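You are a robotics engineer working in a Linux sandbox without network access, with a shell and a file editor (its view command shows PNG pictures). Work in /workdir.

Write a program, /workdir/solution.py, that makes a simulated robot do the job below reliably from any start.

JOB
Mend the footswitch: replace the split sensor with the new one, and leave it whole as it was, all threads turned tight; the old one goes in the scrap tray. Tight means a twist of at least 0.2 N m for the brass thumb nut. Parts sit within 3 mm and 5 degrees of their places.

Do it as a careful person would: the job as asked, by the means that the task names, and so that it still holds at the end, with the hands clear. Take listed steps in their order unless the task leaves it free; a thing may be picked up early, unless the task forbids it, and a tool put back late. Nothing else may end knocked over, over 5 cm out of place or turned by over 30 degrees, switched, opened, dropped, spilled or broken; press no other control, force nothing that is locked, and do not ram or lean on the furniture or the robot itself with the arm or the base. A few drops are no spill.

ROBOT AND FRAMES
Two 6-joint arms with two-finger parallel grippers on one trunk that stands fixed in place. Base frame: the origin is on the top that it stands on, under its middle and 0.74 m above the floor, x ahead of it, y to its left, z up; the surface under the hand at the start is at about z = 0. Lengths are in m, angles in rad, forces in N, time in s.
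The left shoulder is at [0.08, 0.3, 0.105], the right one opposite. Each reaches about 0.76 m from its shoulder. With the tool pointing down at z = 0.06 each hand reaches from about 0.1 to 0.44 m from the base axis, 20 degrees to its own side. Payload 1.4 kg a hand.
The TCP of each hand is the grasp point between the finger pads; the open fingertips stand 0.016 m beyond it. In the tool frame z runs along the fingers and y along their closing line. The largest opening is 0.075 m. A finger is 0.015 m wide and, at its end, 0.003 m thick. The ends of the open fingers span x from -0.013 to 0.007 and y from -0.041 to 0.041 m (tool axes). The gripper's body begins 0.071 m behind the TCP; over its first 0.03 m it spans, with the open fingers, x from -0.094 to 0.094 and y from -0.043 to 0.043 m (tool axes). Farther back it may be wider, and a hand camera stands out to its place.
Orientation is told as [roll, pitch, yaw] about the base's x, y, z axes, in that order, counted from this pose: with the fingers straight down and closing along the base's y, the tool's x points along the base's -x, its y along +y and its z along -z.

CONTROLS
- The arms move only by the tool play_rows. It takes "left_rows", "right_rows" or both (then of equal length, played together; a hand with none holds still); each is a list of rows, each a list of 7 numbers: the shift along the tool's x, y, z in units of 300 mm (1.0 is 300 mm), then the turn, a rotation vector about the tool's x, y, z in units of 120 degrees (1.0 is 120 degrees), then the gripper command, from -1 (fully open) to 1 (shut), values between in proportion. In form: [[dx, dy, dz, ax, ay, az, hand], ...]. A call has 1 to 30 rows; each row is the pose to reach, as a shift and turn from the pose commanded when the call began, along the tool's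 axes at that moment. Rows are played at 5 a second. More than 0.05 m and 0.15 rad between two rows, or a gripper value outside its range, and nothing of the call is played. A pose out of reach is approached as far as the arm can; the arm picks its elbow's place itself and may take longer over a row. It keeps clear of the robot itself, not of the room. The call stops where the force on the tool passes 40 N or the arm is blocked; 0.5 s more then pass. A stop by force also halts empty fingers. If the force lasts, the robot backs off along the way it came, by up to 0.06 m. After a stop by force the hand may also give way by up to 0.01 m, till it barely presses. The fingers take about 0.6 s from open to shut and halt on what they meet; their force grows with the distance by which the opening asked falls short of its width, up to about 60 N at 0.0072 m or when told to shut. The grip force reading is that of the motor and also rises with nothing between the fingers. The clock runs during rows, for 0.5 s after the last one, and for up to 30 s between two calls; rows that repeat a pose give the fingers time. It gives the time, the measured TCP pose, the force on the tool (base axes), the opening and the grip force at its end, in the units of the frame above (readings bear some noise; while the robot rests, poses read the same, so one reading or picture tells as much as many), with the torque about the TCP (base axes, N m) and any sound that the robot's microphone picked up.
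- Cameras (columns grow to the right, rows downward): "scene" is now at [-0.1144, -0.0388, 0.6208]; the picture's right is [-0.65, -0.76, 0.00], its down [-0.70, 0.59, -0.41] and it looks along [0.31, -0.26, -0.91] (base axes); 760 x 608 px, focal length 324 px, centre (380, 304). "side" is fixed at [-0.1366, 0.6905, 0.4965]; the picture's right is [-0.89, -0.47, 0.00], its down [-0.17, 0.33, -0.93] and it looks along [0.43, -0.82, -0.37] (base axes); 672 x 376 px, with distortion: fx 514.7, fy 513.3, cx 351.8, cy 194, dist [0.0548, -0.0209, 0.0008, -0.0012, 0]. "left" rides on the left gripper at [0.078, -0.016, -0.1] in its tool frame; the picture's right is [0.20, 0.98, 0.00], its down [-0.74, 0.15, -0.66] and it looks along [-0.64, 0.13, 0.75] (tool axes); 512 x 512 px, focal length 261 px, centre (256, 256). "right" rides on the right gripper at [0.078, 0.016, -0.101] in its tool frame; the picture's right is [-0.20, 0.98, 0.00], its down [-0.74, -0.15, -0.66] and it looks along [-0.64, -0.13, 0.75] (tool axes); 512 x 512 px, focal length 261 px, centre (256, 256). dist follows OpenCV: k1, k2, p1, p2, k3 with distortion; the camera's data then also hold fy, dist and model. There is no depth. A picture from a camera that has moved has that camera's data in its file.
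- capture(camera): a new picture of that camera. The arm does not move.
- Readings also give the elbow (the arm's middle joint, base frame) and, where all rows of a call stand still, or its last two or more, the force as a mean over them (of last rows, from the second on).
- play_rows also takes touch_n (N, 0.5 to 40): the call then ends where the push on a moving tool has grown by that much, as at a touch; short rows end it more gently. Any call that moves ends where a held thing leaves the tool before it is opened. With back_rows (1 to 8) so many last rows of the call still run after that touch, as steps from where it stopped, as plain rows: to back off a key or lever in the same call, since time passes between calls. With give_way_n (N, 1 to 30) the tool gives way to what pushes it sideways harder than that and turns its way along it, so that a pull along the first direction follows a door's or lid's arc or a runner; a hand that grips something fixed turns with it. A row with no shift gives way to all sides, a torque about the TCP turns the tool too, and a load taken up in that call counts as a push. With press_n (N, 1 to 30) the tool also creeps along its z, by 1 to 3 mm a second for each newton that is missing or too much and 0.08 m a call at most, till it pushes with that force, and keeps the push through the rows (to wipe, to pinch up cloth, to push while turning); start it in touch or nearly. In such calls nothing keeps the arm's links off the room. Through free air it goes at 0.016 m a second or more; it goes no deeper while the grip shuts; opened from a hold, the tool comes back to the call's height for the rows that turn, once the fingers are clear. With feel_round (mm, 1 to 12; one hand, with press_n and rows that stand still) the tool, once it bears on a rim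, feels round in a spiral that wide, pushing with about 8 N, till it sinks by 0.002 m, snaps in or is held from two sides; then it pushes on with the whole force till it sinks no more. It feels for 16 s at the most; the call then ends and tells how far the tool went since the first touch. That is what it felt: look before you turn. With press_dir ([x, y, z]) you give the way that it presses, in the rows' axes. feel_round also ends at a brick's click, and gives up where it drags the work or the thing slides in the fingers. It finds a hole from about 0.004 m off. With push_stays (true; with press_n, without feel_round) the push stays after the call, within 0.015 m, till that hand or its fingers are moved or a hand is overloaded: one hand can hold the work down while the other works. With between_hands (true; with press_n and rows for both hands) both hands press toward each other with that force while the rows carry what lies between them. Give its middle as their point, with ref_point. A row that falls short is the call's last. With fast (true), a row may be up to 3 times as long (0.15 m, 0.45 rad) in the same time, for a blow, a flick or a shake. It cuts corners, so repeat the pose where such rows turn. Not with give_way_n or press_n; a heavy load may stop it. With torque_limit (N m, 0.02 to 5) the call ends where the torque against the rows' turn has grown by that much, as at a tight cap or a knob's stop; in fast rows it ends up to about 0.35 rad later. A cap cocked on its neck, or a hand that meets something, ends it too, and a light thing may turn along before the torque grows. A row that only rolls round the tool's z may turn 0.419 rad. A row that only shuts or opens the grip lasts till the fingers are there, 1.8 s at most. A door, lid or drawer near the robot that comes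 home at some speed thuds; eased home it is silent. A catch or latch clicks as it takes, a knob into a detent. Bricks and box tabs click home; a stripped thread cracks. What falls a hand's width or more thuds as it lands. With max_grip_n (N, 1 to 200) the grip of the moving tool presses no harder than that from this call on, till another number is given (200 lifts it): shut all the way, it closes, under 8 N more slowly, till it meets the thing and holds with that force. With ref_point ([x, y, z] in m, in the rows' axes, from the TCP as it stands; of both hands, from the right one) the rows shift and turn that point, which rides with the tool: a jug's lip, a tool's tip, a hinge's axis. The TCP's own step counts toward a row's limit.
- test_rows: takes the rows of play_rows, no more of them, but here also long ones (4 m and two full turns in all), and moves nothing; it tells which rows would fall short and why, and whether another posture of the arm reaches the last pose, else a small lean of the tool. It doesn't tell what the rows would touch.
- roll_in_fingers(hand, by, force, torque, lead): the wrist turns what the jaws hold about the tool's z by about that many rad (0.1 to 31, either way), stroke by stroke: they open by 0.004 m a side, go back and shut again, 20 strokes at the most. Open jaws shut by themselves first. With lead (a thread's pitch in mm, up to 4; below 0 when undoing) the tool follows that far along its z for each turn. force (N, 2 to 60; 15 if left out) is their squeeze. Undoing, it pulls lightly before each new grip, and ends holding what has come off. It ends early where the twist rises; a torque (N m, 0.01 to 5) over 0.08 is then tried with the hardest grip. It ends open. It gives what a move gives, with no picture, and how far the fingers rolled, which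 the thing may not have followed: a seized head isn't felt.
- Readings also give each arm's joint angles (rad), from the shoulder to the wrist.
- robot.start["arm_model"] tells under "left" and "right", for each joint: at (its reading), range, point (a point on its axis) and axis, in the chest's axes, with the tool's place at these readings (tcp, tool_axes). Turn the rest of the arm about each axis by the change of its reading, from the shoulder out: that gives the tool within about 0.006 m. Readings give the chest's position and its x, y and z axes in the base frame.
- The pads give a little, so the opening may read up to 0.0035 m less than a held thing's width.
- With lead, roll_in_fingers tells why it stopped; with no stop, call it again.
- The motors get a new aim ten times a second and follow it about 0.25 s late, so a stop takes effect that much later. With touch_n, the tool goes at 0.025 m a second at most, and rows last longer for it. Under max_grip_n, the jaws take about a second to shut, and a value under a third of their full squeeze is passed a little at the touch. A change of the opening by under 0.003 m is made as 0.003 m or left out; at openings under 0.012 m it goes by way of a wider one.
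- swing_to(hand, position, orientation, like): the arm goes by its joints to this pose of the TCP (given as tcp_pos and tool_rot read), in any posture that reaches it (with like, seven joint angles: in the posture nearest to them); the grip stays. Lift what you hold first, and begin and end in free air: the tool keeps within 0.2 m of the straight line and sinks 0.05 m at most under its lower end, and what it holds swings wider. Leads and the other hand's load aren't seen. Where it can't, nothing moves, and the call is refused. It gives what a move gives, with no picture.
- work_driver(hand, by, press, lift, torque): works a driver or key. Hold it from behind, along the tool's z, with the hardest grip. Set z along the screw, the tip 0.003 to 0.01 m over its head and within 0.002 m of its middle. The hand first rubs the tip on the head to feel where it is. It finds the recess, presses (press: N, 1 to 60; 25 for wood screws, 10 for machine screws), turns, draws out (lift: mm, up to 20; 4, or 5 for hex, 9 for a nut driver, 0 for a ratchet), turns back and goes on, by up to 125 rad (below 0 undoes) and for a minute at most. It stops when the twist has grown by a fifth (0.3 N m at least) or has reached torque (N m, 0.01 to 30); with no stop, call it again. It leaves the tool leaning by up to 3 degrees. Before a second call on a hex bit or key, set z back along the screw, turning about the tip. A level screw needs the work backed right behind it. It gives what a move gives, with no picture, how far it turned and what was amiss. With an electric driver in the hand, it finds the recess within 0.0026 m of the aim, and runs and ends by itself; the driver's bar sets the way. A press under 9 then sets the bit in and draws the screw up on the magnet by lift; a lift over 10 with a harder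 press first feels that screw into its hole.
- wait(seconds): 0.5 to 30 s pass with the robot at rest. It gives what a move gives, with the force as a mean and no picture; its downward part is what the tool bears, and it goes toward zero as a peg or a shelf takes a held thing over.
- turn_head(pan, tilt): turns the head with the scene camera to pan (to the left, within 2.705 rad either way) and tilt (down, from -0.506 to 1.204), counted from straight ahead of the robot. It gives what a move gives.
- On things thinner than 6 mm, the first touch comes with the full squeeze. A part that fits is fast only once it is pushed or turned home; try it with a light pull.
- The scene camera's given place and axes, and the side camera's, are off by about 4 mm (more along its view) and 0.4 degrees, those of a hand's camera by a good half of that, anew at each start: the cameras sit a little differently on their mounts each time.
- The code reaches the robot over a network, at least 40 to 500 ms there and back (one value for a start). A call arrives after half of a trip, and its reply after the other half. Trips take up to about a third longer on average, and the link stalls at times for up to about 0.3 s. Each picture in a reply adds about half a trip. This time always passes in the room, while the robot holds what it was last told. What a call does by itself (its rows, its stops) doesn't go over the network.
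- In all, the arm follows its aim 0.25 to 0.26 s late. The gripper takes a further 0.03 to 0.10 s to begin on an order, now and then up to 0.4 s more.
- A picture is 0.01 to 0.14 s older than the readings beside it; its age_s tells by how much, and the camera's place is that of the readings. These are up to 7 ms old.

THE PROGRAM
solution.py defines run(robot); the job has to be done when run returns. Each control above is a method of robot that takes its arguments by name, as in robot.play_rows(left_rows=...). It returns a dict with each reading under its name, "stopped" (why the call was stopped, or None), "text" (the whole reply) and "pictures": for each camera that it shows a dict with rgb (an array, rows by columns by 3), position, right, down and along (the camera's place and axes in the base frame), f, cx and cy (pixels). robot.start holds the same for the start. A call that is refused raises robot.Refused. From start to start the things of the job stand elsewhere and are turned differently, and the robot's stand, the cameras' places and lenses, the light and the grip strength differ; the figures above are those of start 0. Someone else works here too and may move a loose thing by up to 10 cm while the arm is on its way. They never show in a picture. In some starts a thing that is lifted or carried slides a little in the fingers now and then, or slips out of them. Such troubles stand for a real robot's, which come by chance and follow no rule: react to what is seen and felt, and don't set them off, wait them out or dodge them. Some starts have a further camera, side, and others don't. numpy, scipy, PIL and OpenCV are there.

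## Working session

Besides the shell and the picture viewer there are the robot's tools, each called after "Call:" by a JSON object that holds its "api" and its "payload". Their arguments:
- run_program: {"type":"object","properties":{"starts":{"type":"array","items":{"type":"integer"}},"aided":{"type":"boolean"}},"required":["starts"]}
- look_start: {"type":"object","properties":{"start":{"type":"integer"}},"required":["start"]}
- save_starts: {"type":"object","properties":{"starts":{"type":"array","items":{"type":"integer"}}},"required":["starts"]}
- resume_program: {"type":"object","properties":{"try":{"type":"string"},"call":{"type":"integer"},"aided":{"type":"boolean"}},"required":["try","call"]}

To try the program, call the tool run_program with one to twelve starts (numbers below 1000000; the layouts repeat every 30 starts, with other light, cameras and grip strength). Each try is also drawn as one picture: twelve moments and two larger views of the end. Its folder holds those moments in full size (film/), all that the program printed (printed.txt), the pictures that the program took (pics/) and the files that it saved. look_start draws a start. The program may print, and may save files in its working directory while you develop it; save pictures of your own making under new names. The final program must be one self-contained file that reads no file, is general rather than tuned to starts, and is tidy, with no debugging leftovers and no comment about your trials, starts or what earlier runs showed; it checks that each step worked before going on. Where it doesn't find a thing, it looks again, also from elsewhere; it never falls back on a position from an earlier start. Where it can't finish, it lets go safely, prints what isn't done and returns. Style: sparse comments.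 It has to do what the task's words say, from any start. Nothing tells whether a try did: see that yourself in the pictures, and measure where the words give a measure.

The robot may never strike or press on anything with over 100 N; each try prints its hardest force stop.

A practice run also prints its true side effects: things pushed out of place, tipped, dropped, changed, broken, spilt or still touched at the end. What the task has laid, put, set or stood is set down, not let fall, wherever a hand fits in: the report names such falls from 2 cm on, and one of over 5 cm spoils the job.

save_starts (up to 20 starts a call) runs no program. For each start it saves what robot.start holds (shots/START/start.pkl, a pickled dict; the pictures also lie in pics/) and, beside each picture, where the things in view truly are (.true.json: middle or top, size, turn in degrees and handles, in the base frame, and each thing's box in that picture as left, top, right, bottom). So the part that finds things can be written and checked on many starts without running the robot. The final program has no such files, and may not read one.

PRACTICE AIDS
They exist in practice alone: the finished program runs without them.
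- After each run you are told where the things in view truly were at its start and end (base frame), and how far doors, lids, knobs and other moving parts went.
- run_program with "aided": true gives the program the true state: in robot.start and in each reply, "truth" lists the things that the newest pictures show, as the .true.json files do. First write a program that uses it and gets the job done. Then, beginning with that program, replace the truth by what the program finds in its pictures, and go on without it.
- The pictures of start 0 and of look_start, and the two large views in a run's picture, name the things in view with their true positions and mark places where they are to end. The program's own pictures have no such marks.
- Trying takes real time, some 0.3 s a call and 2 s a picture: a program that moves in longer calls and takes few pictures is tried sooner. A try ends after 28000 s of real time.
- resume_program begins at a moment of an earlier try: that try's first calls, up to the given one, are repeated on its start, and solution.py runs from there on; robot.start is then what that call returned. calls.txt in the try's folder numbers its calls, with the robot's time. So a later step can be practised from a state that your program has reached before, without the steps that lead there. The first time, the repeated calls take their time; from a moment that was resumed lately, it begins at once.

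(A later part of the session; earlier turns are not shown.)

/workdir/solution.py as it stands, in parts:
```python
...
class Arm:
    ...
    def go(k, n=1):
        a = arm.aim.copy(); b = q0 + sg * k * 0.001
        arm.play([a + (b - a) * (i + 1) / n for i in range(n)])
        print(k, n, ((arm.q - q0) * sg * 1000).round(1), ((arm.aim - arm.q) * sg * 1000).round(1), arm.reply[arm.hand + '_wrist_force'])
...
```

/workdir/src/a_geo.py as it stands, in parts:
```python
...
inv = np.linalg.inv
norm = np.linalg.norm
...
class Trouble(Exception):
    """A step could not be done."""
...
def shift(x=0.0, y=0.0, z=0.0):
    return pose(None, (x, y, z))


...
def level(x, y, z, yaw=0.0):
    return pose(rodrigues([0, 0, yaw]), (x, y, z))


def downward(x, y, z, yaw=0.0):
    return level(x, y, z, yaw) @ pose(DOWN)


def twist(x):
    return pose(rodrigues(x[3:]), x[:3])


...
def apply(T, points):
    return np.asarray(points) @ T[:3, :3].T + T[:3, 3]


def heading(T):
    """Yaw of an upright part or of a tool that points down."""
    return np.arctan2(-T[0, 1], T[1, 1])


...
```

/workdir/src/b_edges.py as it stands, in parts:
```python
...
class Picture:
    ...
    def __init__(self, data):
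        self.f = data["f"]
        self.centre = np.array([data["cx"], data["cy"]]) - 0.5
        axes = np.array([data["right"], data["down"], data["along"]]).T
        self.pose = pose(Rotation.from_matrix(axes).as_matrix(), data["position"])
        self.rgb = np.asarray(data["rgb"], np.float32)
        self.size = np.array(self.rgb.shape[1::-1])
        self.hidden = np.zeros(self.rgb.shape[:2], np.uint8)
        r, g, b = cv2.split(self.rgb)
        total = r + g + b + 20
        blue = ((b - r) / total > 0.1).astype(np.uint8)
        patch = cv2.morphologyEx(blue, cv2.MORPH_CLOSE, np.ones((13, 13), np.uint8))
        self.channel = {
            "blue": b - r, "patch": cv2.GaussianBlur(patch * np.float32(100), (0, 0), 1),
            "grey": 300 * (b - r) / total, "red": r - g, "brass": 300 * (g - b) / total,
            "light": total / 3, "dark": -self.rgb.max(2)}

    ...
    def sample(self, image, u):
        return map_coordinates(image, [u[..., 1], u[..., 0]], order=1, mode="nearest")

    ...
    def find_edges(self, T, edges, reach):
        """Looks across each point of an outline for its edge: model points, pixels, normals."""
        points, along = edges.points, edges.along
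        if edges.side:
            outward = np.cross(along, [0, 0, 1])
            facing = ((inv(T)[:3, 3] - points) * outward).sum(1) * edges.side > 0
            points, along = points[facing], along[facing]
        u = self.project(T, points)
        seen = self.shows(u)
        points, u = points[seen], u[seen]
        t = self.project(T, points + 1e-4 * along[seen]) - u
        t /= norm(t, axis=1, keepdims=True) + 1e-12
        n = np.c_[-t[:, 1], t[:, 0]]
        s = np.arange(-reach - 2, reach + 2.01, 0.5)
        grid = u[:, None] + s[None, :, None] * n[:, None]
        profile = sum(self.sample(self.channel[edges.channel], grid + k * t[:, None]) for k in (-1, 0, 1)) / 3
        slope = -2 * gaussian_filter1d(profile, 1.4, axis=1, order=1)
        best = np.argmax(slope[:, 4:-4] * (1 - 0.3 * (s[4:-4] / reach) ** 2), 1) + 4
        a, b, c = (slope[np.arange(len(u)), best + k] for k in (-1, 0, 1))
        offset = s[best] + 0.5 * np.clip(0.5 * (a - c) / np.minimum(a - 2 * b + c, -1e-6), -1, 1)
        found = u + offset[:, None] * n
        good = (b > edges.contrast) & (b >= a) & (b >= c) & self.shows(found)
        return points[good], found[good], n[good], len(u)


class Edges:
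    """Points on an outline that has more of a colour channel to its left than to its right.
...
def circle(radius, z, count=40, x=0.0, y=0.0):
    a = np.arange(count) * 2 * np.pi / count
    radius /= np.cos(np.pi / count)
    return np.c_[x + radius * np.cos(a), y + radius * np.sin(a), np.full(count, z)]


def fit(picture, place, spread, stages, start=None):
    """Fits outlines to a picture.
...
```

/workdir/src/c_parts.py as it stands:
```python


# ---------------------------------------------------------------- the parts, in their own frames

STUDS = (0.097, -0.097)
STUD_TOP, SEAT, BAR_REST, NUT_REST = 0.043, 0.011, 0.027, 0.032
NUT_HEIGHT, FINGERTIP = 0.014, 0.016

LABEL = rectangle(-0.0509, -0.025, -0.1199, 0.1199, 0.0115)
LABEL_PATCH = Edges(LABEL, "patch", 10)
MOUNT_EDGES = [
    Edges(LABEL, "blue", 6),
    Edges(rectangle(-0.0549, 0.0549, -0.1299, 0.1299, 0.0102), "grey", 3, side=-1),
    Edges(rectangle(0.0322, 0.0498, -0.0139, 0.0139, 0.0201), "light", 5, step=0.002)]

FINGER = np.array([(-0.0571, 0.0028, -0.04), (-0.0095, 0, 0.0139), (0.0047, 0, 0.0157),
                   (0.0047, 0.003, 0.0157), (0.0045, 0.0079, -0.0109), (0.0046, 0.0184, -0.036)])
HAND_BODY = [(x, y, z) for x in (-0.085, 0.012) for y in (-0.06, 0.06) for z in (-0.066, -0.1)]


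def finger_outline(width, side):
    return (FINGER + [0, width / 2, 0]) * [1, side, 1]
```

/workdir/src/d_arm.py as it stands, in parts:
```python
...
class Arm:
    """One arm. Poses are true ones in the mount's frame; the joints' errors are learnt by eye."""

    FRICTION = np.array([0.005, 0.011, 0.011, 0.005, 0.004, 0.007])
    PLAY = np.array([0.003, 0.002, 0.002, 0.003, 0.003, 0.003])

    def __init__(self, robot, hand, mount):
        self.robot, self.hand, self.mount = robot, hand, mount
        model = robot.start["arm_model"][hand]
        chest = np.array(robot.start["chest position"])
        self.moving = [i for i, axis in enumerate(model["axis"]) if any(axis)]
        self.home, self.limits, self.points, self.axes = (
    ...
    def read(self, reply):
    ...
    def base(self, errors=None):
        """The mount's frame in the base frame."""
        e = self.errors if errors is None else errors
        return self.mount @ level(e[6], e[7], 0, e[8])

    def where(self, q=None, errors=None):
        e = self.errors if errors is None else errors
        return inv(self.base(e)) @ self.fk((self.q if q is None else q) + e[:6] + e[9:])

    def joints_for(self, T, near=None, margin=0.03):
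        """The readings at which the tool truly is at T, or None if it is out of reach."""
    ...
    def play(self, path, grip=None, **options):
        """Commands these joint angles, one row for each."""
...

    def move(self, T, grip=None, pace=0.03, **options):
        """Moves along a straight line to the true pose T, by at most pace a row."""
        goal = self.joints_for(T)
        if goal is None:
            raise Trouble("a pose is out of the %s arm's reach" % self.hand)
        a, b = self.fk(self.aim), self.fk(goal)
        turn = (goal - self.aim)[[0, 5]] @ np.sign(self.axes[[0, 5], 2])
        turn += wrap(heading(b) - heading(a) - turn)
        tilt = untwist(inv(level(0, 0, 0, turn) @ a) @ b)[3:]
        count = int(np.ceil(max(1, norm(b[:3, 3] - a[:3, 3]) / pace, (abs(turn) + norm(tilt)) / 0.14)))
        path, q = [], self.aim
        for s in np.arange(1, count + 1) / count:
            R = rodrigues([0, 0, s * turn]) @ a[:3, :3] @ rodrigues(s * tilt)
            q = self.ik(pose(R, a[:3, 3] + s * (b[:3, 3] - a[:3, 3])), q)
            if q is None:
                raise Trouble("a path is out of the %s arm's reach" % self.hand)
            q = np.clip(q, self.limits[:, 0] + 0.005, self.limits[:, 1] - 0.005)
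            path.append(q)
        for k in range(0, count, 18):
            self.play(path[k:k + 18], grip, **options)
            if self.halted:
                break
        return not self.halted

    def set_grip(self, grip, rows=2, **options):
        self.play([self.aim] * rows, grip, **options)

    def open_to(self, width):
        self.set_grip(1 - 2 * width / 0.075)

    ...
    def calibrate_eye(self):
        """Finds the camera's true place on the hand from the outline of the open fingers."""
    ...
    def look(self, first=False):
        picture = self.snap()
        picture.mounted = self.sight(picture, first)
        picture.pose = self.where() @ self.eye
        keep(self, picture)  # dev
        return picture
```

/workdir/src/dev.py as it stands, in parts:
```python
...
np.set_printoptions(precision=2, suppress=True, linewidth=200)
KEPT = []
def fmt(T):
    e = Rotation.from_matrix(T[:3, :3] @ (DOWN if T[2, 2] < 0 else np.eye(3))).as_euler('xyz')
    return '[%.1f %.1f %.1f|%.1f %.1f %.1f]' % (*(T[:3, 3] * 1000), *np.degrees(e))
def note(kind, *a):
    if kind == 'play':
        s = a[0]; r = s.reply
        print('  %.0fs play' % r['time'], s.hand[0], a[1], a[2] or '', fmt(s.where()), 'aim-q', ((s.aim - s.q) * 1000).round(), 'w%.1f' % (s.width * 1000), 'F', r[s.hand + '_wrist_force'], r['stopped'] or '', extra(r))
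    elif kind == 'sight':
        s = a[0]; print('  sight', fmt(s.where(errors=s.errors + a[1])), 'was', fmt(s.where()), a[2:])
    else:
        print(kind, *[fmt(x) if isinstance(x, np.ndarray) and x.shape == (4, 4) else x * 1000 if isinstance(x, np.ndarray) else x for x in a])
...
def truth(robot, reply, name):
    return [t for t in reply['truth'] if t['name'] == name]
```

```bash
cd /workdir; python3 - <<'E'
import re
s=open('src/b_edges.py').read()
s=s.replace('''        profile = sum(self.sample(self.channel[edges.channel], grid + k * t[:, None]) for k in (-1, 0, 1)) / 3
        slope = -2 * gaussian_filter1d(profile, 1.4, axis=1, order=1)
''','''
        def fall(image):
            profile = sum(self.sample(image, grid + k * t[:, None]) for k in (-1, 0, 1)) / 3
            return -2 * gaussian_filter1d(profile, 1.4, axis=1, order=1)

        if edges.channel == "any":
            slope = norm([fall(image) for image in self.planes], axis=0)
        else:
            slope = fall(self.channel[edges.channel])
''').replace("r, g, b = cv2.split(self.rgb)","r, g, b = self.planes = cv2.split(self.rgb)")
open('src/b_edges.py','w').write(s)
s=open('src/d_arm.py').read()
s=s.replace("FRICTION = np.array([0.005, 0.011, 0.011, 0.005, 0.004, 0.007])","FRICTION = np.array([0.0055, 0.007, 0.007, 0.004, 0.005, 0.0055])")
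s=s.replace('''        for k in range(0, count, 18):
''','''        path = self.against_friction(path)
        for k in range(0, count, 18):
''')
s=s.replace('''    def move(self, T,''','''    def against_friction(self, path):
        """Leads each joint by its friction, in the way that it last has to go."""
        led, at, way = [], self.q, np.zeros(6)
        for q in path:
            moves = abs(q - at) > 0.0015
            way, at = np.where(moves, np.sign(q - at), way), np.where(moves, q, at)
            led.append(q + way * self.FRICTION)
        return led

    def move(self, T,''')
s=s.replace("(abs(turn) + norm(tilt)) / 0.14","(abs(turn) + norm(tilt)) / 0.125")
s=s.replace('''    def set_grip(self''','''    def yaw_range(self, x, y, z):
        """How far the hand, pointing down at this place, can be turned either way."""
        out = apply(self.base(), [x, y, z]) - self.points[0]
        middle = np.arctan2(out[1], out[0]) - heading(self.base())
        ends = []
        for way in (-1, 1):
            turn = 1.0
            while turn < 2.2 and self.joints_for(downward(x, y, z, middle + way * (turn + 0.05)), margin=0.05) is not None:
                turn += 0.05
            ends.append(middle + way * turn)
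        return ends

    def spin(self, x, y, z0, z1, yaw0, yaw1, rate=0.4, **options):
        """Turns the hand about the upright line through x, y, easing in and out."""
        count = int(np.ceil(abs(yaw1 - yaw0) / rate)) + 2
        steps = np.minimum(1, np.minimum(np.arange(count) + 1, count - np.arange(count)) / 3)
        path = [self.joints_for(downward(x, y, z0 + s * (z1 - z0), yaw0 + s * (yaw1 - yaw0)), margin=0.02)
                for s in np.cumsum(steps) / steps.sum()]
        if any(q is None for q in path):
            raise Trouble("the %s hand cannot turn there" % self.hand)
        self.play(self.against_friction(path), fast=rate > 0.14, **options)

    def set_grip(self''')
s=s.replace("def set_grip(self, grip, rows=2,","def set_grip(self, grip, rows=1,")
open('src/d_arm.py','w').write(s)
s=open('src/dev.py').read()
s=s.replace("KEPT = []","KEPT = []\nimport builtins\n_log = open('log.txt', 'w')\ndef print(*a):\n    builtins.print(*a, file=_log, flush=True)")
s=s.replace("'F', r[s.hand + '_wrist_force'],","'F', r[s.hand + '_wrist_force'], 'M', r[s.hand + '_ft_torque'][2], 'G', r[s.hand + '_gripper_force'],")
open('src/dev.py','w').write(s)
E
cat >> src/c_parts.py <<'E'


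NUT_BORE = Edges(circle(0.00335, NUT_HEIGHT, 16), "dark", 2)
NUT_ROUGH = [Edges(circle(0.0131, NUT_HEIGHT), "brass", 3, side=-1), NUT_BORE]
NUT_EDGES = [Edges(circle(0.0131, NUT_HEIGHT), "any", 6, side=-1), NUT_BORE]


def refine(picture, T, loose, stages):
    """A part's pose, fitted from T, which is off by about loose along and about its axes."""
    view = inv(picture.pose) @ T
    x, _, good, seen = fit(picture, lambda x: view @ twist(x), np.diag(np.maximum(loose, 1e-6) ** 2), stages)
    note("  refine", T @ twist(x), good, seen)  # dev
    return T @ twist(x), good / max(seen, 12)
E
cat > src/x3.py <<'E'

def nutfit(arm, y, z):
    p = arm.look()
    return refine(p, shift(0, y, z), np.array([0.0003, 0.0003, 0.003, 0, 0, 0]), [(NUT_ROUGH, r) for r in (7, 4)] + [(NUT_EDGES, 2)] * 2)
def run(robot):
    m = truth(robot, robot.start, 'sensor mount')[0]['centre']
    arm = Arm(robot, 'right' if m[1] < -0.1 else 'left', level(m[0], m[1], 0))
    arm.move(downward(0.015, 0, 0.13))
    arm.calibrate_eye()
    arm.look(True)
    y = 0.097; z = NUT_REST
    lo, hi = arm.yaw_range(0, y, 0.055); print(lo, hi)
    arm.move(downward(0, y, 0.075, lo), grip=-0.1); arm.look(True)
    arm.move(downward(0, y, z + 0.0185, lo), pace=0.01)
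    nutfit(arm, y, z)
    for k in range(22):
        arm.open_to(0.0235)
        z1 = z + (hi - lo) / 6283
        arm.spin(0, y, z + 0.0185, z1 + 0.0185, lo, hi); z = z1
        print('stroke', k, z)
        if k % 4 == 0 or z > 0.0395: nutfit(arm, y, z)
        if z > 0.0395:
            z0 = arm.where()[2, 3]
            arm.move(downward(0, y, z + 0.0245, hi))
            T, _ = nutfit(arm, y, z + arm.where()[2, 3] - z0)
            print([t['centre'] for t in truth(robot, arm.reply, 'brass thumb nut')])
            if arm.where()[2, 3] - z0 > 0.0035: break
            arm.move(downward(0, y, z + 0.0185, hi))
        arm.open_to(0.04)
        arm.spin(0, y, z + 0.0185, z + 0.0185, hi, lo)
    arm.move(downward(0, y, 0.09, hi)); arm.look()
E
cat src/a_geo.py src/b_edges.py src/c_parts.py src/d_arm.py src/dev.py src/x3.py > solution.py
```

```text
(no output)
```

Call:
{"api": "run_program", "payload": {"starts": [0], "aided": true}}

```text
start 0: the program ran to its end; ended at 96 s after 57 calls; force stops 0; side effects: sensor nut0 is still touched; picture: runs/009_start0/film.png
truly, at the start (base frame, m): sensor middle [0.256, 0.031, 0.008], turned 166.0 degrees; red pressure bar middle [0.257, -0.29, 0.037], turned -90.0 degrees; brass thumb nut middle [0.257, -0.193, 0.039], turned -90.0 degrees; brass thumb nut middle [0.257, -0.387, 0.039], turned -90.0 degrees; split sensor middle [0.257, -0.29, 0.019], turned -90.0 degrees; scrap tray top [0.225, -0.55, 0.004], turned -101.0 degrees; yellow lead middle [0.344, 0.29, 0.003]; red lead middle [0.344, 0.36, 0.003]; green lead middle [0.344, 0.22, 0.003]; sensor mount middle [0.257, -0.29, 0.022], turned -90.0 degrees; teal t-shirt middle [0.53, -0.166, 0.046], its own corners (two of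 the hem, then the upper outer ends) [[0.629, -0.209, 0.002], [0.597, -0.19, 0.002], [0.627, -0.127, 0.031], [0.626, -0.14, 0.004]], the middle of its top edge [0.472, -0.145, 0.079], 13% lying open; yellow jack plug middle [0.217, 0.312, 0.007], turned -96.0 degrees; yellow jack plug middle [0.217, 0.268, 0.007], turned -114.0 degrees; red jack plug middle [0.217, 0.338, 0.007], turned -95.0 degrees; green jack plug middle [0.217, 0.242, 0.007], turned -111.0 degrees; red jack plug middle [0.217, 0.382, 0.007], turned -95.0 degrees
truly, at the end (base frame, m): sensor middle [0.256, 0.031, 0.008], turned 166.0 degrees; red pressure bar middle [0.257, -0.29, 0.037], turned -90.0 degrees; brass thumb nut middle [0.255, -0.194, 0.076], turned 95.0 degrees; brass thumb nut middle [0.257, -0.387, 0.039], turned -90.0 degrees; split sensor middle [0.257, -0.29, 0.019], turned -90.0 degrees; scrap tray top [0.225, -0.55, 0.004], turned -101.0 degrees; yellow lead middle [0.344, 0.29, 0.003]; sensor mount middle [0.257, -0.29, 0.022], turned -90.0 degrees; red lead middle [0.344, 0.36, 0.003]; green lead middle [0.344, 0.22, 0.003]; yellow jack plug middle [0.217, 0.312, 0.007], turned -96.0 degrees; yellow jack plug middle [0.217, 0.268, 0.007], turned -114.0 degrees; red jack plug middle [0.217, 0.338, 0.007], turned -95.0 degrees; green jack plug middle [0.217, 0.242, 0.007], turned -111.0 degrees; red jack plug middle [0.217, 0.382, 0.007], turned -95.0 degrees; green jack plug middle [0.217, 0.198, 0.007], turned -101.0 degrees
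```

```bash
cd /workdir; f=runs/009_start0/log.txt; wc -l $f; (head -24 $f; echo ...; tail -42 $f) | grep -v " pic " | cut -c1-170
```

```text
85 runs/009_start0/log.txt
  2s play r 5  [14.1 0.3 129.4|-0.1 0.3 0.1] aim-q [ 3. -8.  5.  2.  3.  5.] w75.0 F [2.0, 0.9, 1.2] M 0.01 G 0.0  
eye [-1.78 -0.36  1.05  0.45 -0.16 -0.6 ] 131 146
  sight [12.2 -0.3 129.4|1.3 -0.6 0.0] was [14.1 0.3 129.4|-0.1 0.3 0.1] (362, 384)
-1.64782207627941 2.6521779237205907
  6s play r 14  [0.2 97.1 75.1|0.1 -0.3 -94.3] aim-q [ 2. -9. 10. -6.  0.  4.] w40.9 F [2.9, -0.4, 1.1] M 0.0 G 0.1  
  sight [2.2 98.8 74.8|0.1 -0.5 -94.4] was [0.2 97.1 75.1|0.1 -0.3 -94.3] (210, 274)
  7s play r 3  [0.2 96.7 50.6|0.1 -0.1 -94.5] aim-q [-5.  8.  6. -3. -7. -8.] w40.9 F [-0.4, 0.4, 2.6] M 0.03 G 0.0  
  sight [0.2 97.3 50.8|0.2 -0.0 -94.3] was [0.2 96.7 50.6|0.1 -0.1 -94.5] (160, 194)
  refine [0.0 97.0 32.1|0.0 0.0 0.0] 19 38
  8s play r 1  [0.4 97.3 49.5|-0.2 0.1 -94.3] aim-q [-1.  2.  6. -0. -2. -3.] w25.5 F [-0.4, 1.2, 0.0] M 0.04 G 15.1  
  11s play r 13 {'fast': True} [0.5 98.8 50.3|-0.6 -0.1 151.7] aim-q [ -7.  -6.   3.  16.  10. -11.] w25.3 F [1.0, 2.5, -0.4] M -0.01 G 14.1  
stroke 0 0.032684386439598916
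  sight [-0.5 97.8 49.8|-0.2 0.4 151.9] was [0.5 98.8 50.3|-0.6 -0.1 151.7] (115, 174)
  refine [0.1 97.1 32.6|-0.0 -0.0 0.0] 19 27
  12s play r 1  [-1.6 96.3 49.6|0.3 0.4 152.4] aim-q [-7. -6.  1.  9.  7. -4.] w40.3 F [0.4, 1.4, 0.3] M 0.03 G 0.1  
  15s play r 13 {'fast': True} [-0.6 98.6 52.0|-0.2 0.2 -94.4] aim-q [ 1. -8. 11. -1. -1.  2.] w40.3 F [0.8, -0.3, 1.0] M -0.01 G 0.0  
  16s play r 1  [-0.9 97.8 51.7|-0.1 0.3 -94.5] aim-q [ 5. -3.  6.  2.  0.  4.] w25.7 F [2.6, 0.2, 0.7] M -0.05 G 17.7  
  19s play r 13 {'fast': True} [1.3 97.3 52.7|-0.1 0.3 151.6] aim-q [ -7.  -9.  11.   5.   1. -13.] w25.5 F [0.6, 0.4, 0.4] M -0.07 G 16.7  
stroke 1 0.03336877287919783
  20s play r 1  [1.1 97.2 52.7|-0.1 0.4 151.9] aim-q [-7. -7.  9.  5. -0. -8.] w39.6 F [1.0, 0.4, 0.3] M -0.01 G 0.0  
...
  50s play r 1  [-0.8 96.6 54.0|-0.0 -0.4 -94.4] aim-q [ 1. -6.  8. -1. -1.  2.] w26.0 F [1.1, 0.2, 1.2] M -0.04 G 16.6  
  53s play r 13 {'fast': True} [0.8 96.7 55.3|0.0 -0.1 151.6] aim-q [ -1. -10.  12.   0.  -4.  -7.] w26.0 F [0.5, 0.9, 0.5] M -0.08 G 16.8  
stroke 5 0.03610631863759349
  53s play r 1  [-0.8 95.8 54.7|-0.1 -0.2 152.0] aim-q [ 0. -0.  3.  2. -1.  1.] w39.8 F [0.3, 1.1, 0.1] M -0.01 G 0.0  
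  57s play r 13 {'fast': True} [-0.8 96.1 54.1|0.1 -0.4 -94.3] aim-q [ 3. -5.  4.  3. -2.  5.] w39.8 F [1.1, -0.1, -0.8] M 0.0 G 0.0  
  58s play r 1  [-0.9 96.0 54.0|-0.0 -0.4 -94.3] aim-q [ 4. -6.  5.  2. -1.  6.] w25.3 F [1.4, -1.1, 0.8] M 0.01 G 16.6  
  61s play r 13 {'fast': True} [0.2 97.2 55.4|-0.2 -0.1 151.7] aim-q [-3. -5.  6.  6. -2. -7.] w25.3 F [1.2, 2.5, 0.8] M -0.05 G 15.7  
stroke 6 0.036790705077192405
  62s play r 1  [-0.6 96.7 54.5|-0.1 -0.1 151.9] aim-q [-5. -5.  2.  7. -3. -6.] w40.3 F [1.0, 0.4, 0.8] M -0.03 G 0.1  
  65s play r 13 {'fast': True} [-0.2 96.4 54.8|0.1 -0.3 -94.4] aim-q [ 4. -6.  5.  5. -0.  4.] w40.3 F [1.4, -1.0, 0.6] M 0.05 G 0.1  
  66s play r 1  [-0.8 96.5 55.1|0.0 -0.3 -94.3] aim-q [ 3. -5.  5.  2.  0.  6.] w25.5 F [1.7, -0.2, 0.5] M -0.01 G 13.3  
  69s play r 13 {'fast': True} [0.8 97.2 56.4|-0.1 0.0 151.5] aim-q [ -4. -10.  11.   4.  -5. -12.] w25.5 F [0.2, 1.3, 1.9] M -0.05 G 12.8  
stroke 7 0.03747509151679132
  70s play r 1  [0.2 96.3 56.2|0.2 -0.2 151.9] aim-q [-1. -9. 10. -1. -3. -2.] w40.5 F [-0.7, 0.2, 1.6] M -0.02 G 0.1  
  73s play r 13 {'fast': True} [-0.7 97.2 55.0|0.1 -0.3 -94.4] aim-q [-1. -6.  3.  6. -1. -2.] w40.5 F [1.4, -0.7, 1.6] M 0.04 G 0.1  
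  74s play r 1  [-0.6 96.7 54.7|0.1 -0.3 -94.5] aim-q [ 1. -6.  2.  7. -1. -1.] w26.0 F [1.8, 1.5, 0.5] M 0.0 G 17.6  
  77s play r 13 {'fast': True} [0.8 96.8 56.8|-0.1 0.1 151.8] aim-q [-3. -8.  8.  6. -6. -6.] w26.0 F [1.5, 0.5, -0.6] M 0.0 G 17.8  
stroke 8 0.038159477956390235
  sight [0.9 96.5 56.6|-0.0 0.1 151.8] was [0.8 96.8 56.8|-0.1 0.1 151.8] (122, 185)
  refine [-0.0 97.0 39.1|-0.0 -0.0 0.0] 23 28
  78s play r 1  [0.5 96.7 57.1|-0.3 -0.0 151.8] aim-q [-1. -3.  7.  5. -1. -4.] w39.8 F [0.3, 0.7, 0.3] M 0.01 G 0.2  
  82s play r 13 {'fast': True} [-0.6 96.2 56.1|-0.0 -0.5 -94.5] aim-q [ 3. -7.  6.  1. -2.  1.] w39.8 F [1.7, -0.7, -0.2] M 0.01 G 0.0  
  82s play r 1  [-0.6 96.2 56.1|-0.2 -0.3 -94.5] aim-q [ 5. -8.  7.  1.  0.  2.] w26.0 F [0.7, 0.4, -0.2] M 0.03 G 23.0  
  86s play r 13 {'fast': True} [0.2 96.9 57.2|-0.1 0.2 151.8] aim-q [-7. -6.  5.  7. -7. -9.] w26.0 F [1.0, 1.3, -0.7] M -0.02 G 23.0  
stroke 9 0.03884386439598915
  86s play r 1  [-1.1 96.1 56.8|0.2 -0.2 151.7] aim-q [-4. -7.  6.  1. -3. -8.] w40.0 F [-0.1, 0.0, 0.6] M 0.01 G 0.0  
  90s play r 13 {'fast': True} [-1.0 95.9 56.5|-0.0 -0.3 -94.3] aim-q [ 6. -5.  3.  4.  0.  8.] w40.0 F [1.1, -0.6, -0.2] M 0.02 G 0.0  
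  91s play r 1  [-1.1 96.1 56.5|-0.0 -0.3 -94.3] aim-q [ 5. -5.  3.  4.  0.  7.] w26.2 F [0.7, -0.5, 0.4] M 0.02 G 18.9  
  94s play r 13 {'fast': True} [0.2 96.7 57.9|-0.2 0.1 151.9] aim-q [-4. -4.  4.  7. -5. -5.] w26.2 F [0.3, 1.2, 0.2] M 0.01 G 18.9  
stroke 10 0.039528250835588065
  sight [0.1 97.1 57.9|-0.2 0.0 151.9] was [0.2 96.7 57.9|-0.2 0.1 151.9] (135, 185)
  refine [0.0 97.0 39.0|-0.0 -0.0 0.0] 25 28
  95s play r 1  [-1.0 96.8 63.3|0.2 -0.2 152.1] aim-q [-0. -7. -9.  2.  2.  2.] w26.2 F [1.0, 0.9, -1.1] M 0.02 G 18.6  
  sight [-0.9 96.3 63.4|0.2 -0.2 152.0] was [-1.0 96.8 63.3|0.2 -0.2 152.1] (134, 194)
  refine [-0.0 97.0 44.9|-0.0 -0.0 0.0] 7 29
[[0.256, -0.194, 0.051], [0.257, -0.387, 0.039]]
  96s play r 1  [-0.7 96.0 88.2|0.1 -0.2 151.6] aim-q [  3.  -7. -14.   8.   2.   3.] w26.2 F [-1.1, 0.1, -2.2] M 0.04 G 18.9  
  sight [-0.9 96.2 87.8|0.2 -0.2 151.7] was [-0.7 96.0 88.2|0.1 -0.2 151.6] (178, 222)
```

```bash
cd /workdir; ls; ls src runs; cat src/a_geo.py src/b_edges.py
```

```text
crop.py
dev
kv.py
mont.py
pics
runs
shots
solution.py
src
start0
summ.py
runs:
002_start1
004_start11
005_start11
006_start0
006_start15
007_start0
008_start0
008_start11
009_start0

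src:
a_geo.py
b_edges.py
c_parts.py
d_arm.py
dev.py
x1.py
x2.py
x3.py
import cv2
import numpy as np
from scipy.ndimage import gaussian_filter1d, map_coordinates
from scipy.spatial.transform import Rotation

inv = np.linalg.inv
norm = np.linalg.norm
DOWN = np.diag([-1.0, 1.0, -1.0])


class Trouble(Exception):
    """A step could not be done."""


# ---------------------------------------------------------------- poses

def pose(turn=None, at=(0, 0, 0)):
    T = np.eye(4)
    if turn is not None:
        T[:3, :3] = turn
    T[:3, 3] = at
    return T


def shift(x=0.0, y=0.0, z=0.0):
    return pose(None, (x, y, z))


def rodrigues(vector):
    return cv2.Rodrigues(np.array(vector, float))[0]


def level(x, y, z, yaw=0.0):
    return pose(rodrigues([0, 0, yaw]), (x, y, z))


def downward(x, y, z, yaw=0.0):
    return level(x, y, z, yaw) @ pose(DOWN)


def twist(x):
    return pose(rodrigues(x[3:]), x[:3])


def untwist(T):
    return np.r_[T[:3, 3], Rotation.from_matrix(T[:3, :3]).as_rotvec()]


def apply(T, points):
    return np.asarray(points) @ T[:3, :3].T + T[:3, 3]


def heading(T):
    """Yaw of an upright part or of a tool that points down."""
    return np.arctan2(-T[0, 1], T[1, 1])


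def wrap(angle, period=2 * np.pi):
    return (angle + period / 2) % period - period / 2


def lean(T):
    return np.arccos(min(1.0, abs(T[2, 2])))


def flattened(T, z):
    return level(T[0, 3], T[1, 3], z, heading(T))


# ---------------------------------------------------------------- pictures

class Picture:
    """A camera picture with the colour channels in which the parts' edges show."""

    def __init__(self, data):
        self.f = data["f"]
        self.centre = np.array([data["cx"], data["cy"]]) - 0.5
        axes = np.array([data["right"], data["down"], data["along"]]).T
        self.pose = pose(Rotation.from_matrix(axes).as_matrix(), data["position"])
        self.rgb = np.asarray(data["rgb"], np.float32)
        self.size = np.array(self.rgb.shape[1::-1])
        self.hidden = np.zeros(self.rgb.shape[:2], np.uint8)
        r, g, b = self.planes = cv2.split(self.rgb)
        total = r + g + b + 20
        blue = ((b - r) / total > 0.1).astype(np.uint8)
        patch = cv2.morphologyEx(blue, cv2.MORPH_CLOSE, np.ones((13, 13), np.uint8))
        self.channel = {
            "blue": b - r, "patch": cv2.GaussianBlur(patch * np.float32(100), (0, 0), 1),
            "grey": 300 * (b - r) / total, "red": r - g, "brass": 300 * (g - b) / total,
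            "light": total / 3, "dark": -self.rgb.max(2)}

    def project(self, T, points):
        v = apply(T, points)
        return v[..., :2] / np.maximum(v[..., 2:], 1e-3) * self.f + self.centre

    def sample(self, image, u):
        return map_coordinates(image, [u[..., 1], u[..., 0]], order=1, mode="nearest")

    def shows(self, u):
        inside = ((u > 3) & (u < self.size - 4)).all(-1)
        return inside & (self.sample(self.hidden, u) == 0)

    def cover(self, T, points, margin=5):
        """Marks the outline of these points as hidden."""
        hull = cv2.convexHull(np.clip(self.project(T, points), -2000, 2000).astype(np.int32))
        cv2.fillPoly(self.hidden, [hull], 255)
        cv2.polylines(self.hidden, [hull], True, 255, margin)

    def find_edges(self, T, edges, reach):
        """Looks across each point of an outline for its edge: model points, pixels, normals."""
        points, along = edges.points, edges.along
        if edges.side:
            outward = np.cross(along, [0, 0, 1])
            facing = ((inv(T)[:3, 3] - points) * outward).sum(1) * edges.side > 0
            points, along = points[facing], along[facing]
        u = self.project(T, points)
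        seen = self.shows(u)
        points, u = points[seen], u[seen]
        t = self.project(T, points + 1e-4 * along[seen]) - u
        t /= norm(t, axis=1, keepdims=True) + 1e-12
        n = np.c_[-t[:, 1], t[:, 0]]
        s = np.arange(-reach - 2, reach + 2.01, 0.5)
        grid = u[:, None] + s[None, :, None] * n[:, None]

        def fall(image):
            profile = sum(self.sample(image, grid + k * t[:, None]) for k in (-1, 0, 1)) / 3
            return -2 * gaussian_filter1d(profile, 1.4, axis=1, order=1)

        if edges.channel == "any":
            slope = norm([fall(image) for image in self.planes], axis=0)
        else:
            slope = fall(self.channel[edges.channel])
        best = np.argmax(slope[:, 4:-4] * (1 - 0.3 * (s[4:-4] / reach) ** 2), 1) + 4
        a, b, c = (slope[np.arange(len(u)), best + k] for k in (-1, 0, 1))
        offset = s[best] + 0.5 * np.clip(0.5 * (a - c) / np.minimum(a - 2 * b + c, -1e-6), -1, 1)
        found = u + offset[:, None] * n
        good = (b > edges.contrast) & (b >= a) & (b >= c) & self.shows(found)
        return points[good], found[good], n[good], len(u)


class Edges:
    """Points on an outline that has more of a colour channel to its left than to its right.

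    With side 1 only the stretch that faces the camera counts, with -1 the one turned away.
    """

    def __init__(self, corners, channel, contrast=5, side=0, step=0.003, closed=True):
        corners = np.array(corners, float)
        points, along = [], []
        for a, b in zip(corners, np.roll(corners, -1, 0) if closed else corners[1:]):
            count = max(1, round(norm(b - a) / step))
            points += [a + (b - a) * (k + 0.5) / count for k in range(count)]
            along += [(b - a) / norm(b - a)] * count
        self.points, self.along = np.array(points), np.array(along)
        self.channel, self.contrast, self.side = channel, contrast, side


def rectangle(x0, x1, y0, y1, z):
    return [(x0, y0, z), (x1, y0, z), (x1, y1, z), (x0, y1, z)]


def circle(radius, z, count=40, x=0.0, y=0.0):
    a = np.arange(count) * 2 * np.pi / count
    radius /= np.cos(np.pi / count)
    return np.c_[x + radius * np.cos(a), y + radius * np.sin(a), np.full(count, z)]


def fit(picture, place, spread, stages, start=None):
    """Fits outlines to a picture.

    place(x) is the part's pose in the camera for the unknowns x, whose prior covariance is spread;
    stages lists (outlines, reach in pixels). Gives x, its covariance, and how many points
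    lie on an edge and how many were in view.
    """
    prior = inv(spread)
    x = np.zeros(len(prior)) if start is None else np.array(start, float)
    for outlines, reach in stages:
        found = [picture.find_edges(place(x), edges, reach) for edges in outlines]
        points, pixels, normals = (np.concatenate([f[k] for f in found]) for k in range(3))
        scale = max(0.4, reach / 4)

        def miss(x):
            return ((picture.project(place(x), points) - pixels) * normals).sum(1)

        r = miss(x)
        J = np.array([(miss(x + 1e-5 * d) - r) / 1e-5 for d in np.eye(len(x))]).T
        for k in range(5):
            weight = 1 / (1 + (r / (scale * (3 if k == 0 else 1))) ** 2) ** 2 / (2 * scale) ** 2
            information = J.T @ (J * weight[:, None]) + prior
            x = x - np.linalg.solve(information, J.T @ (weight * r) + prior @ x)
            r = miss(x)
    return x, inv(information), int((abs(r) < 0.7).sum()), sum(f[3] for f in found)
```

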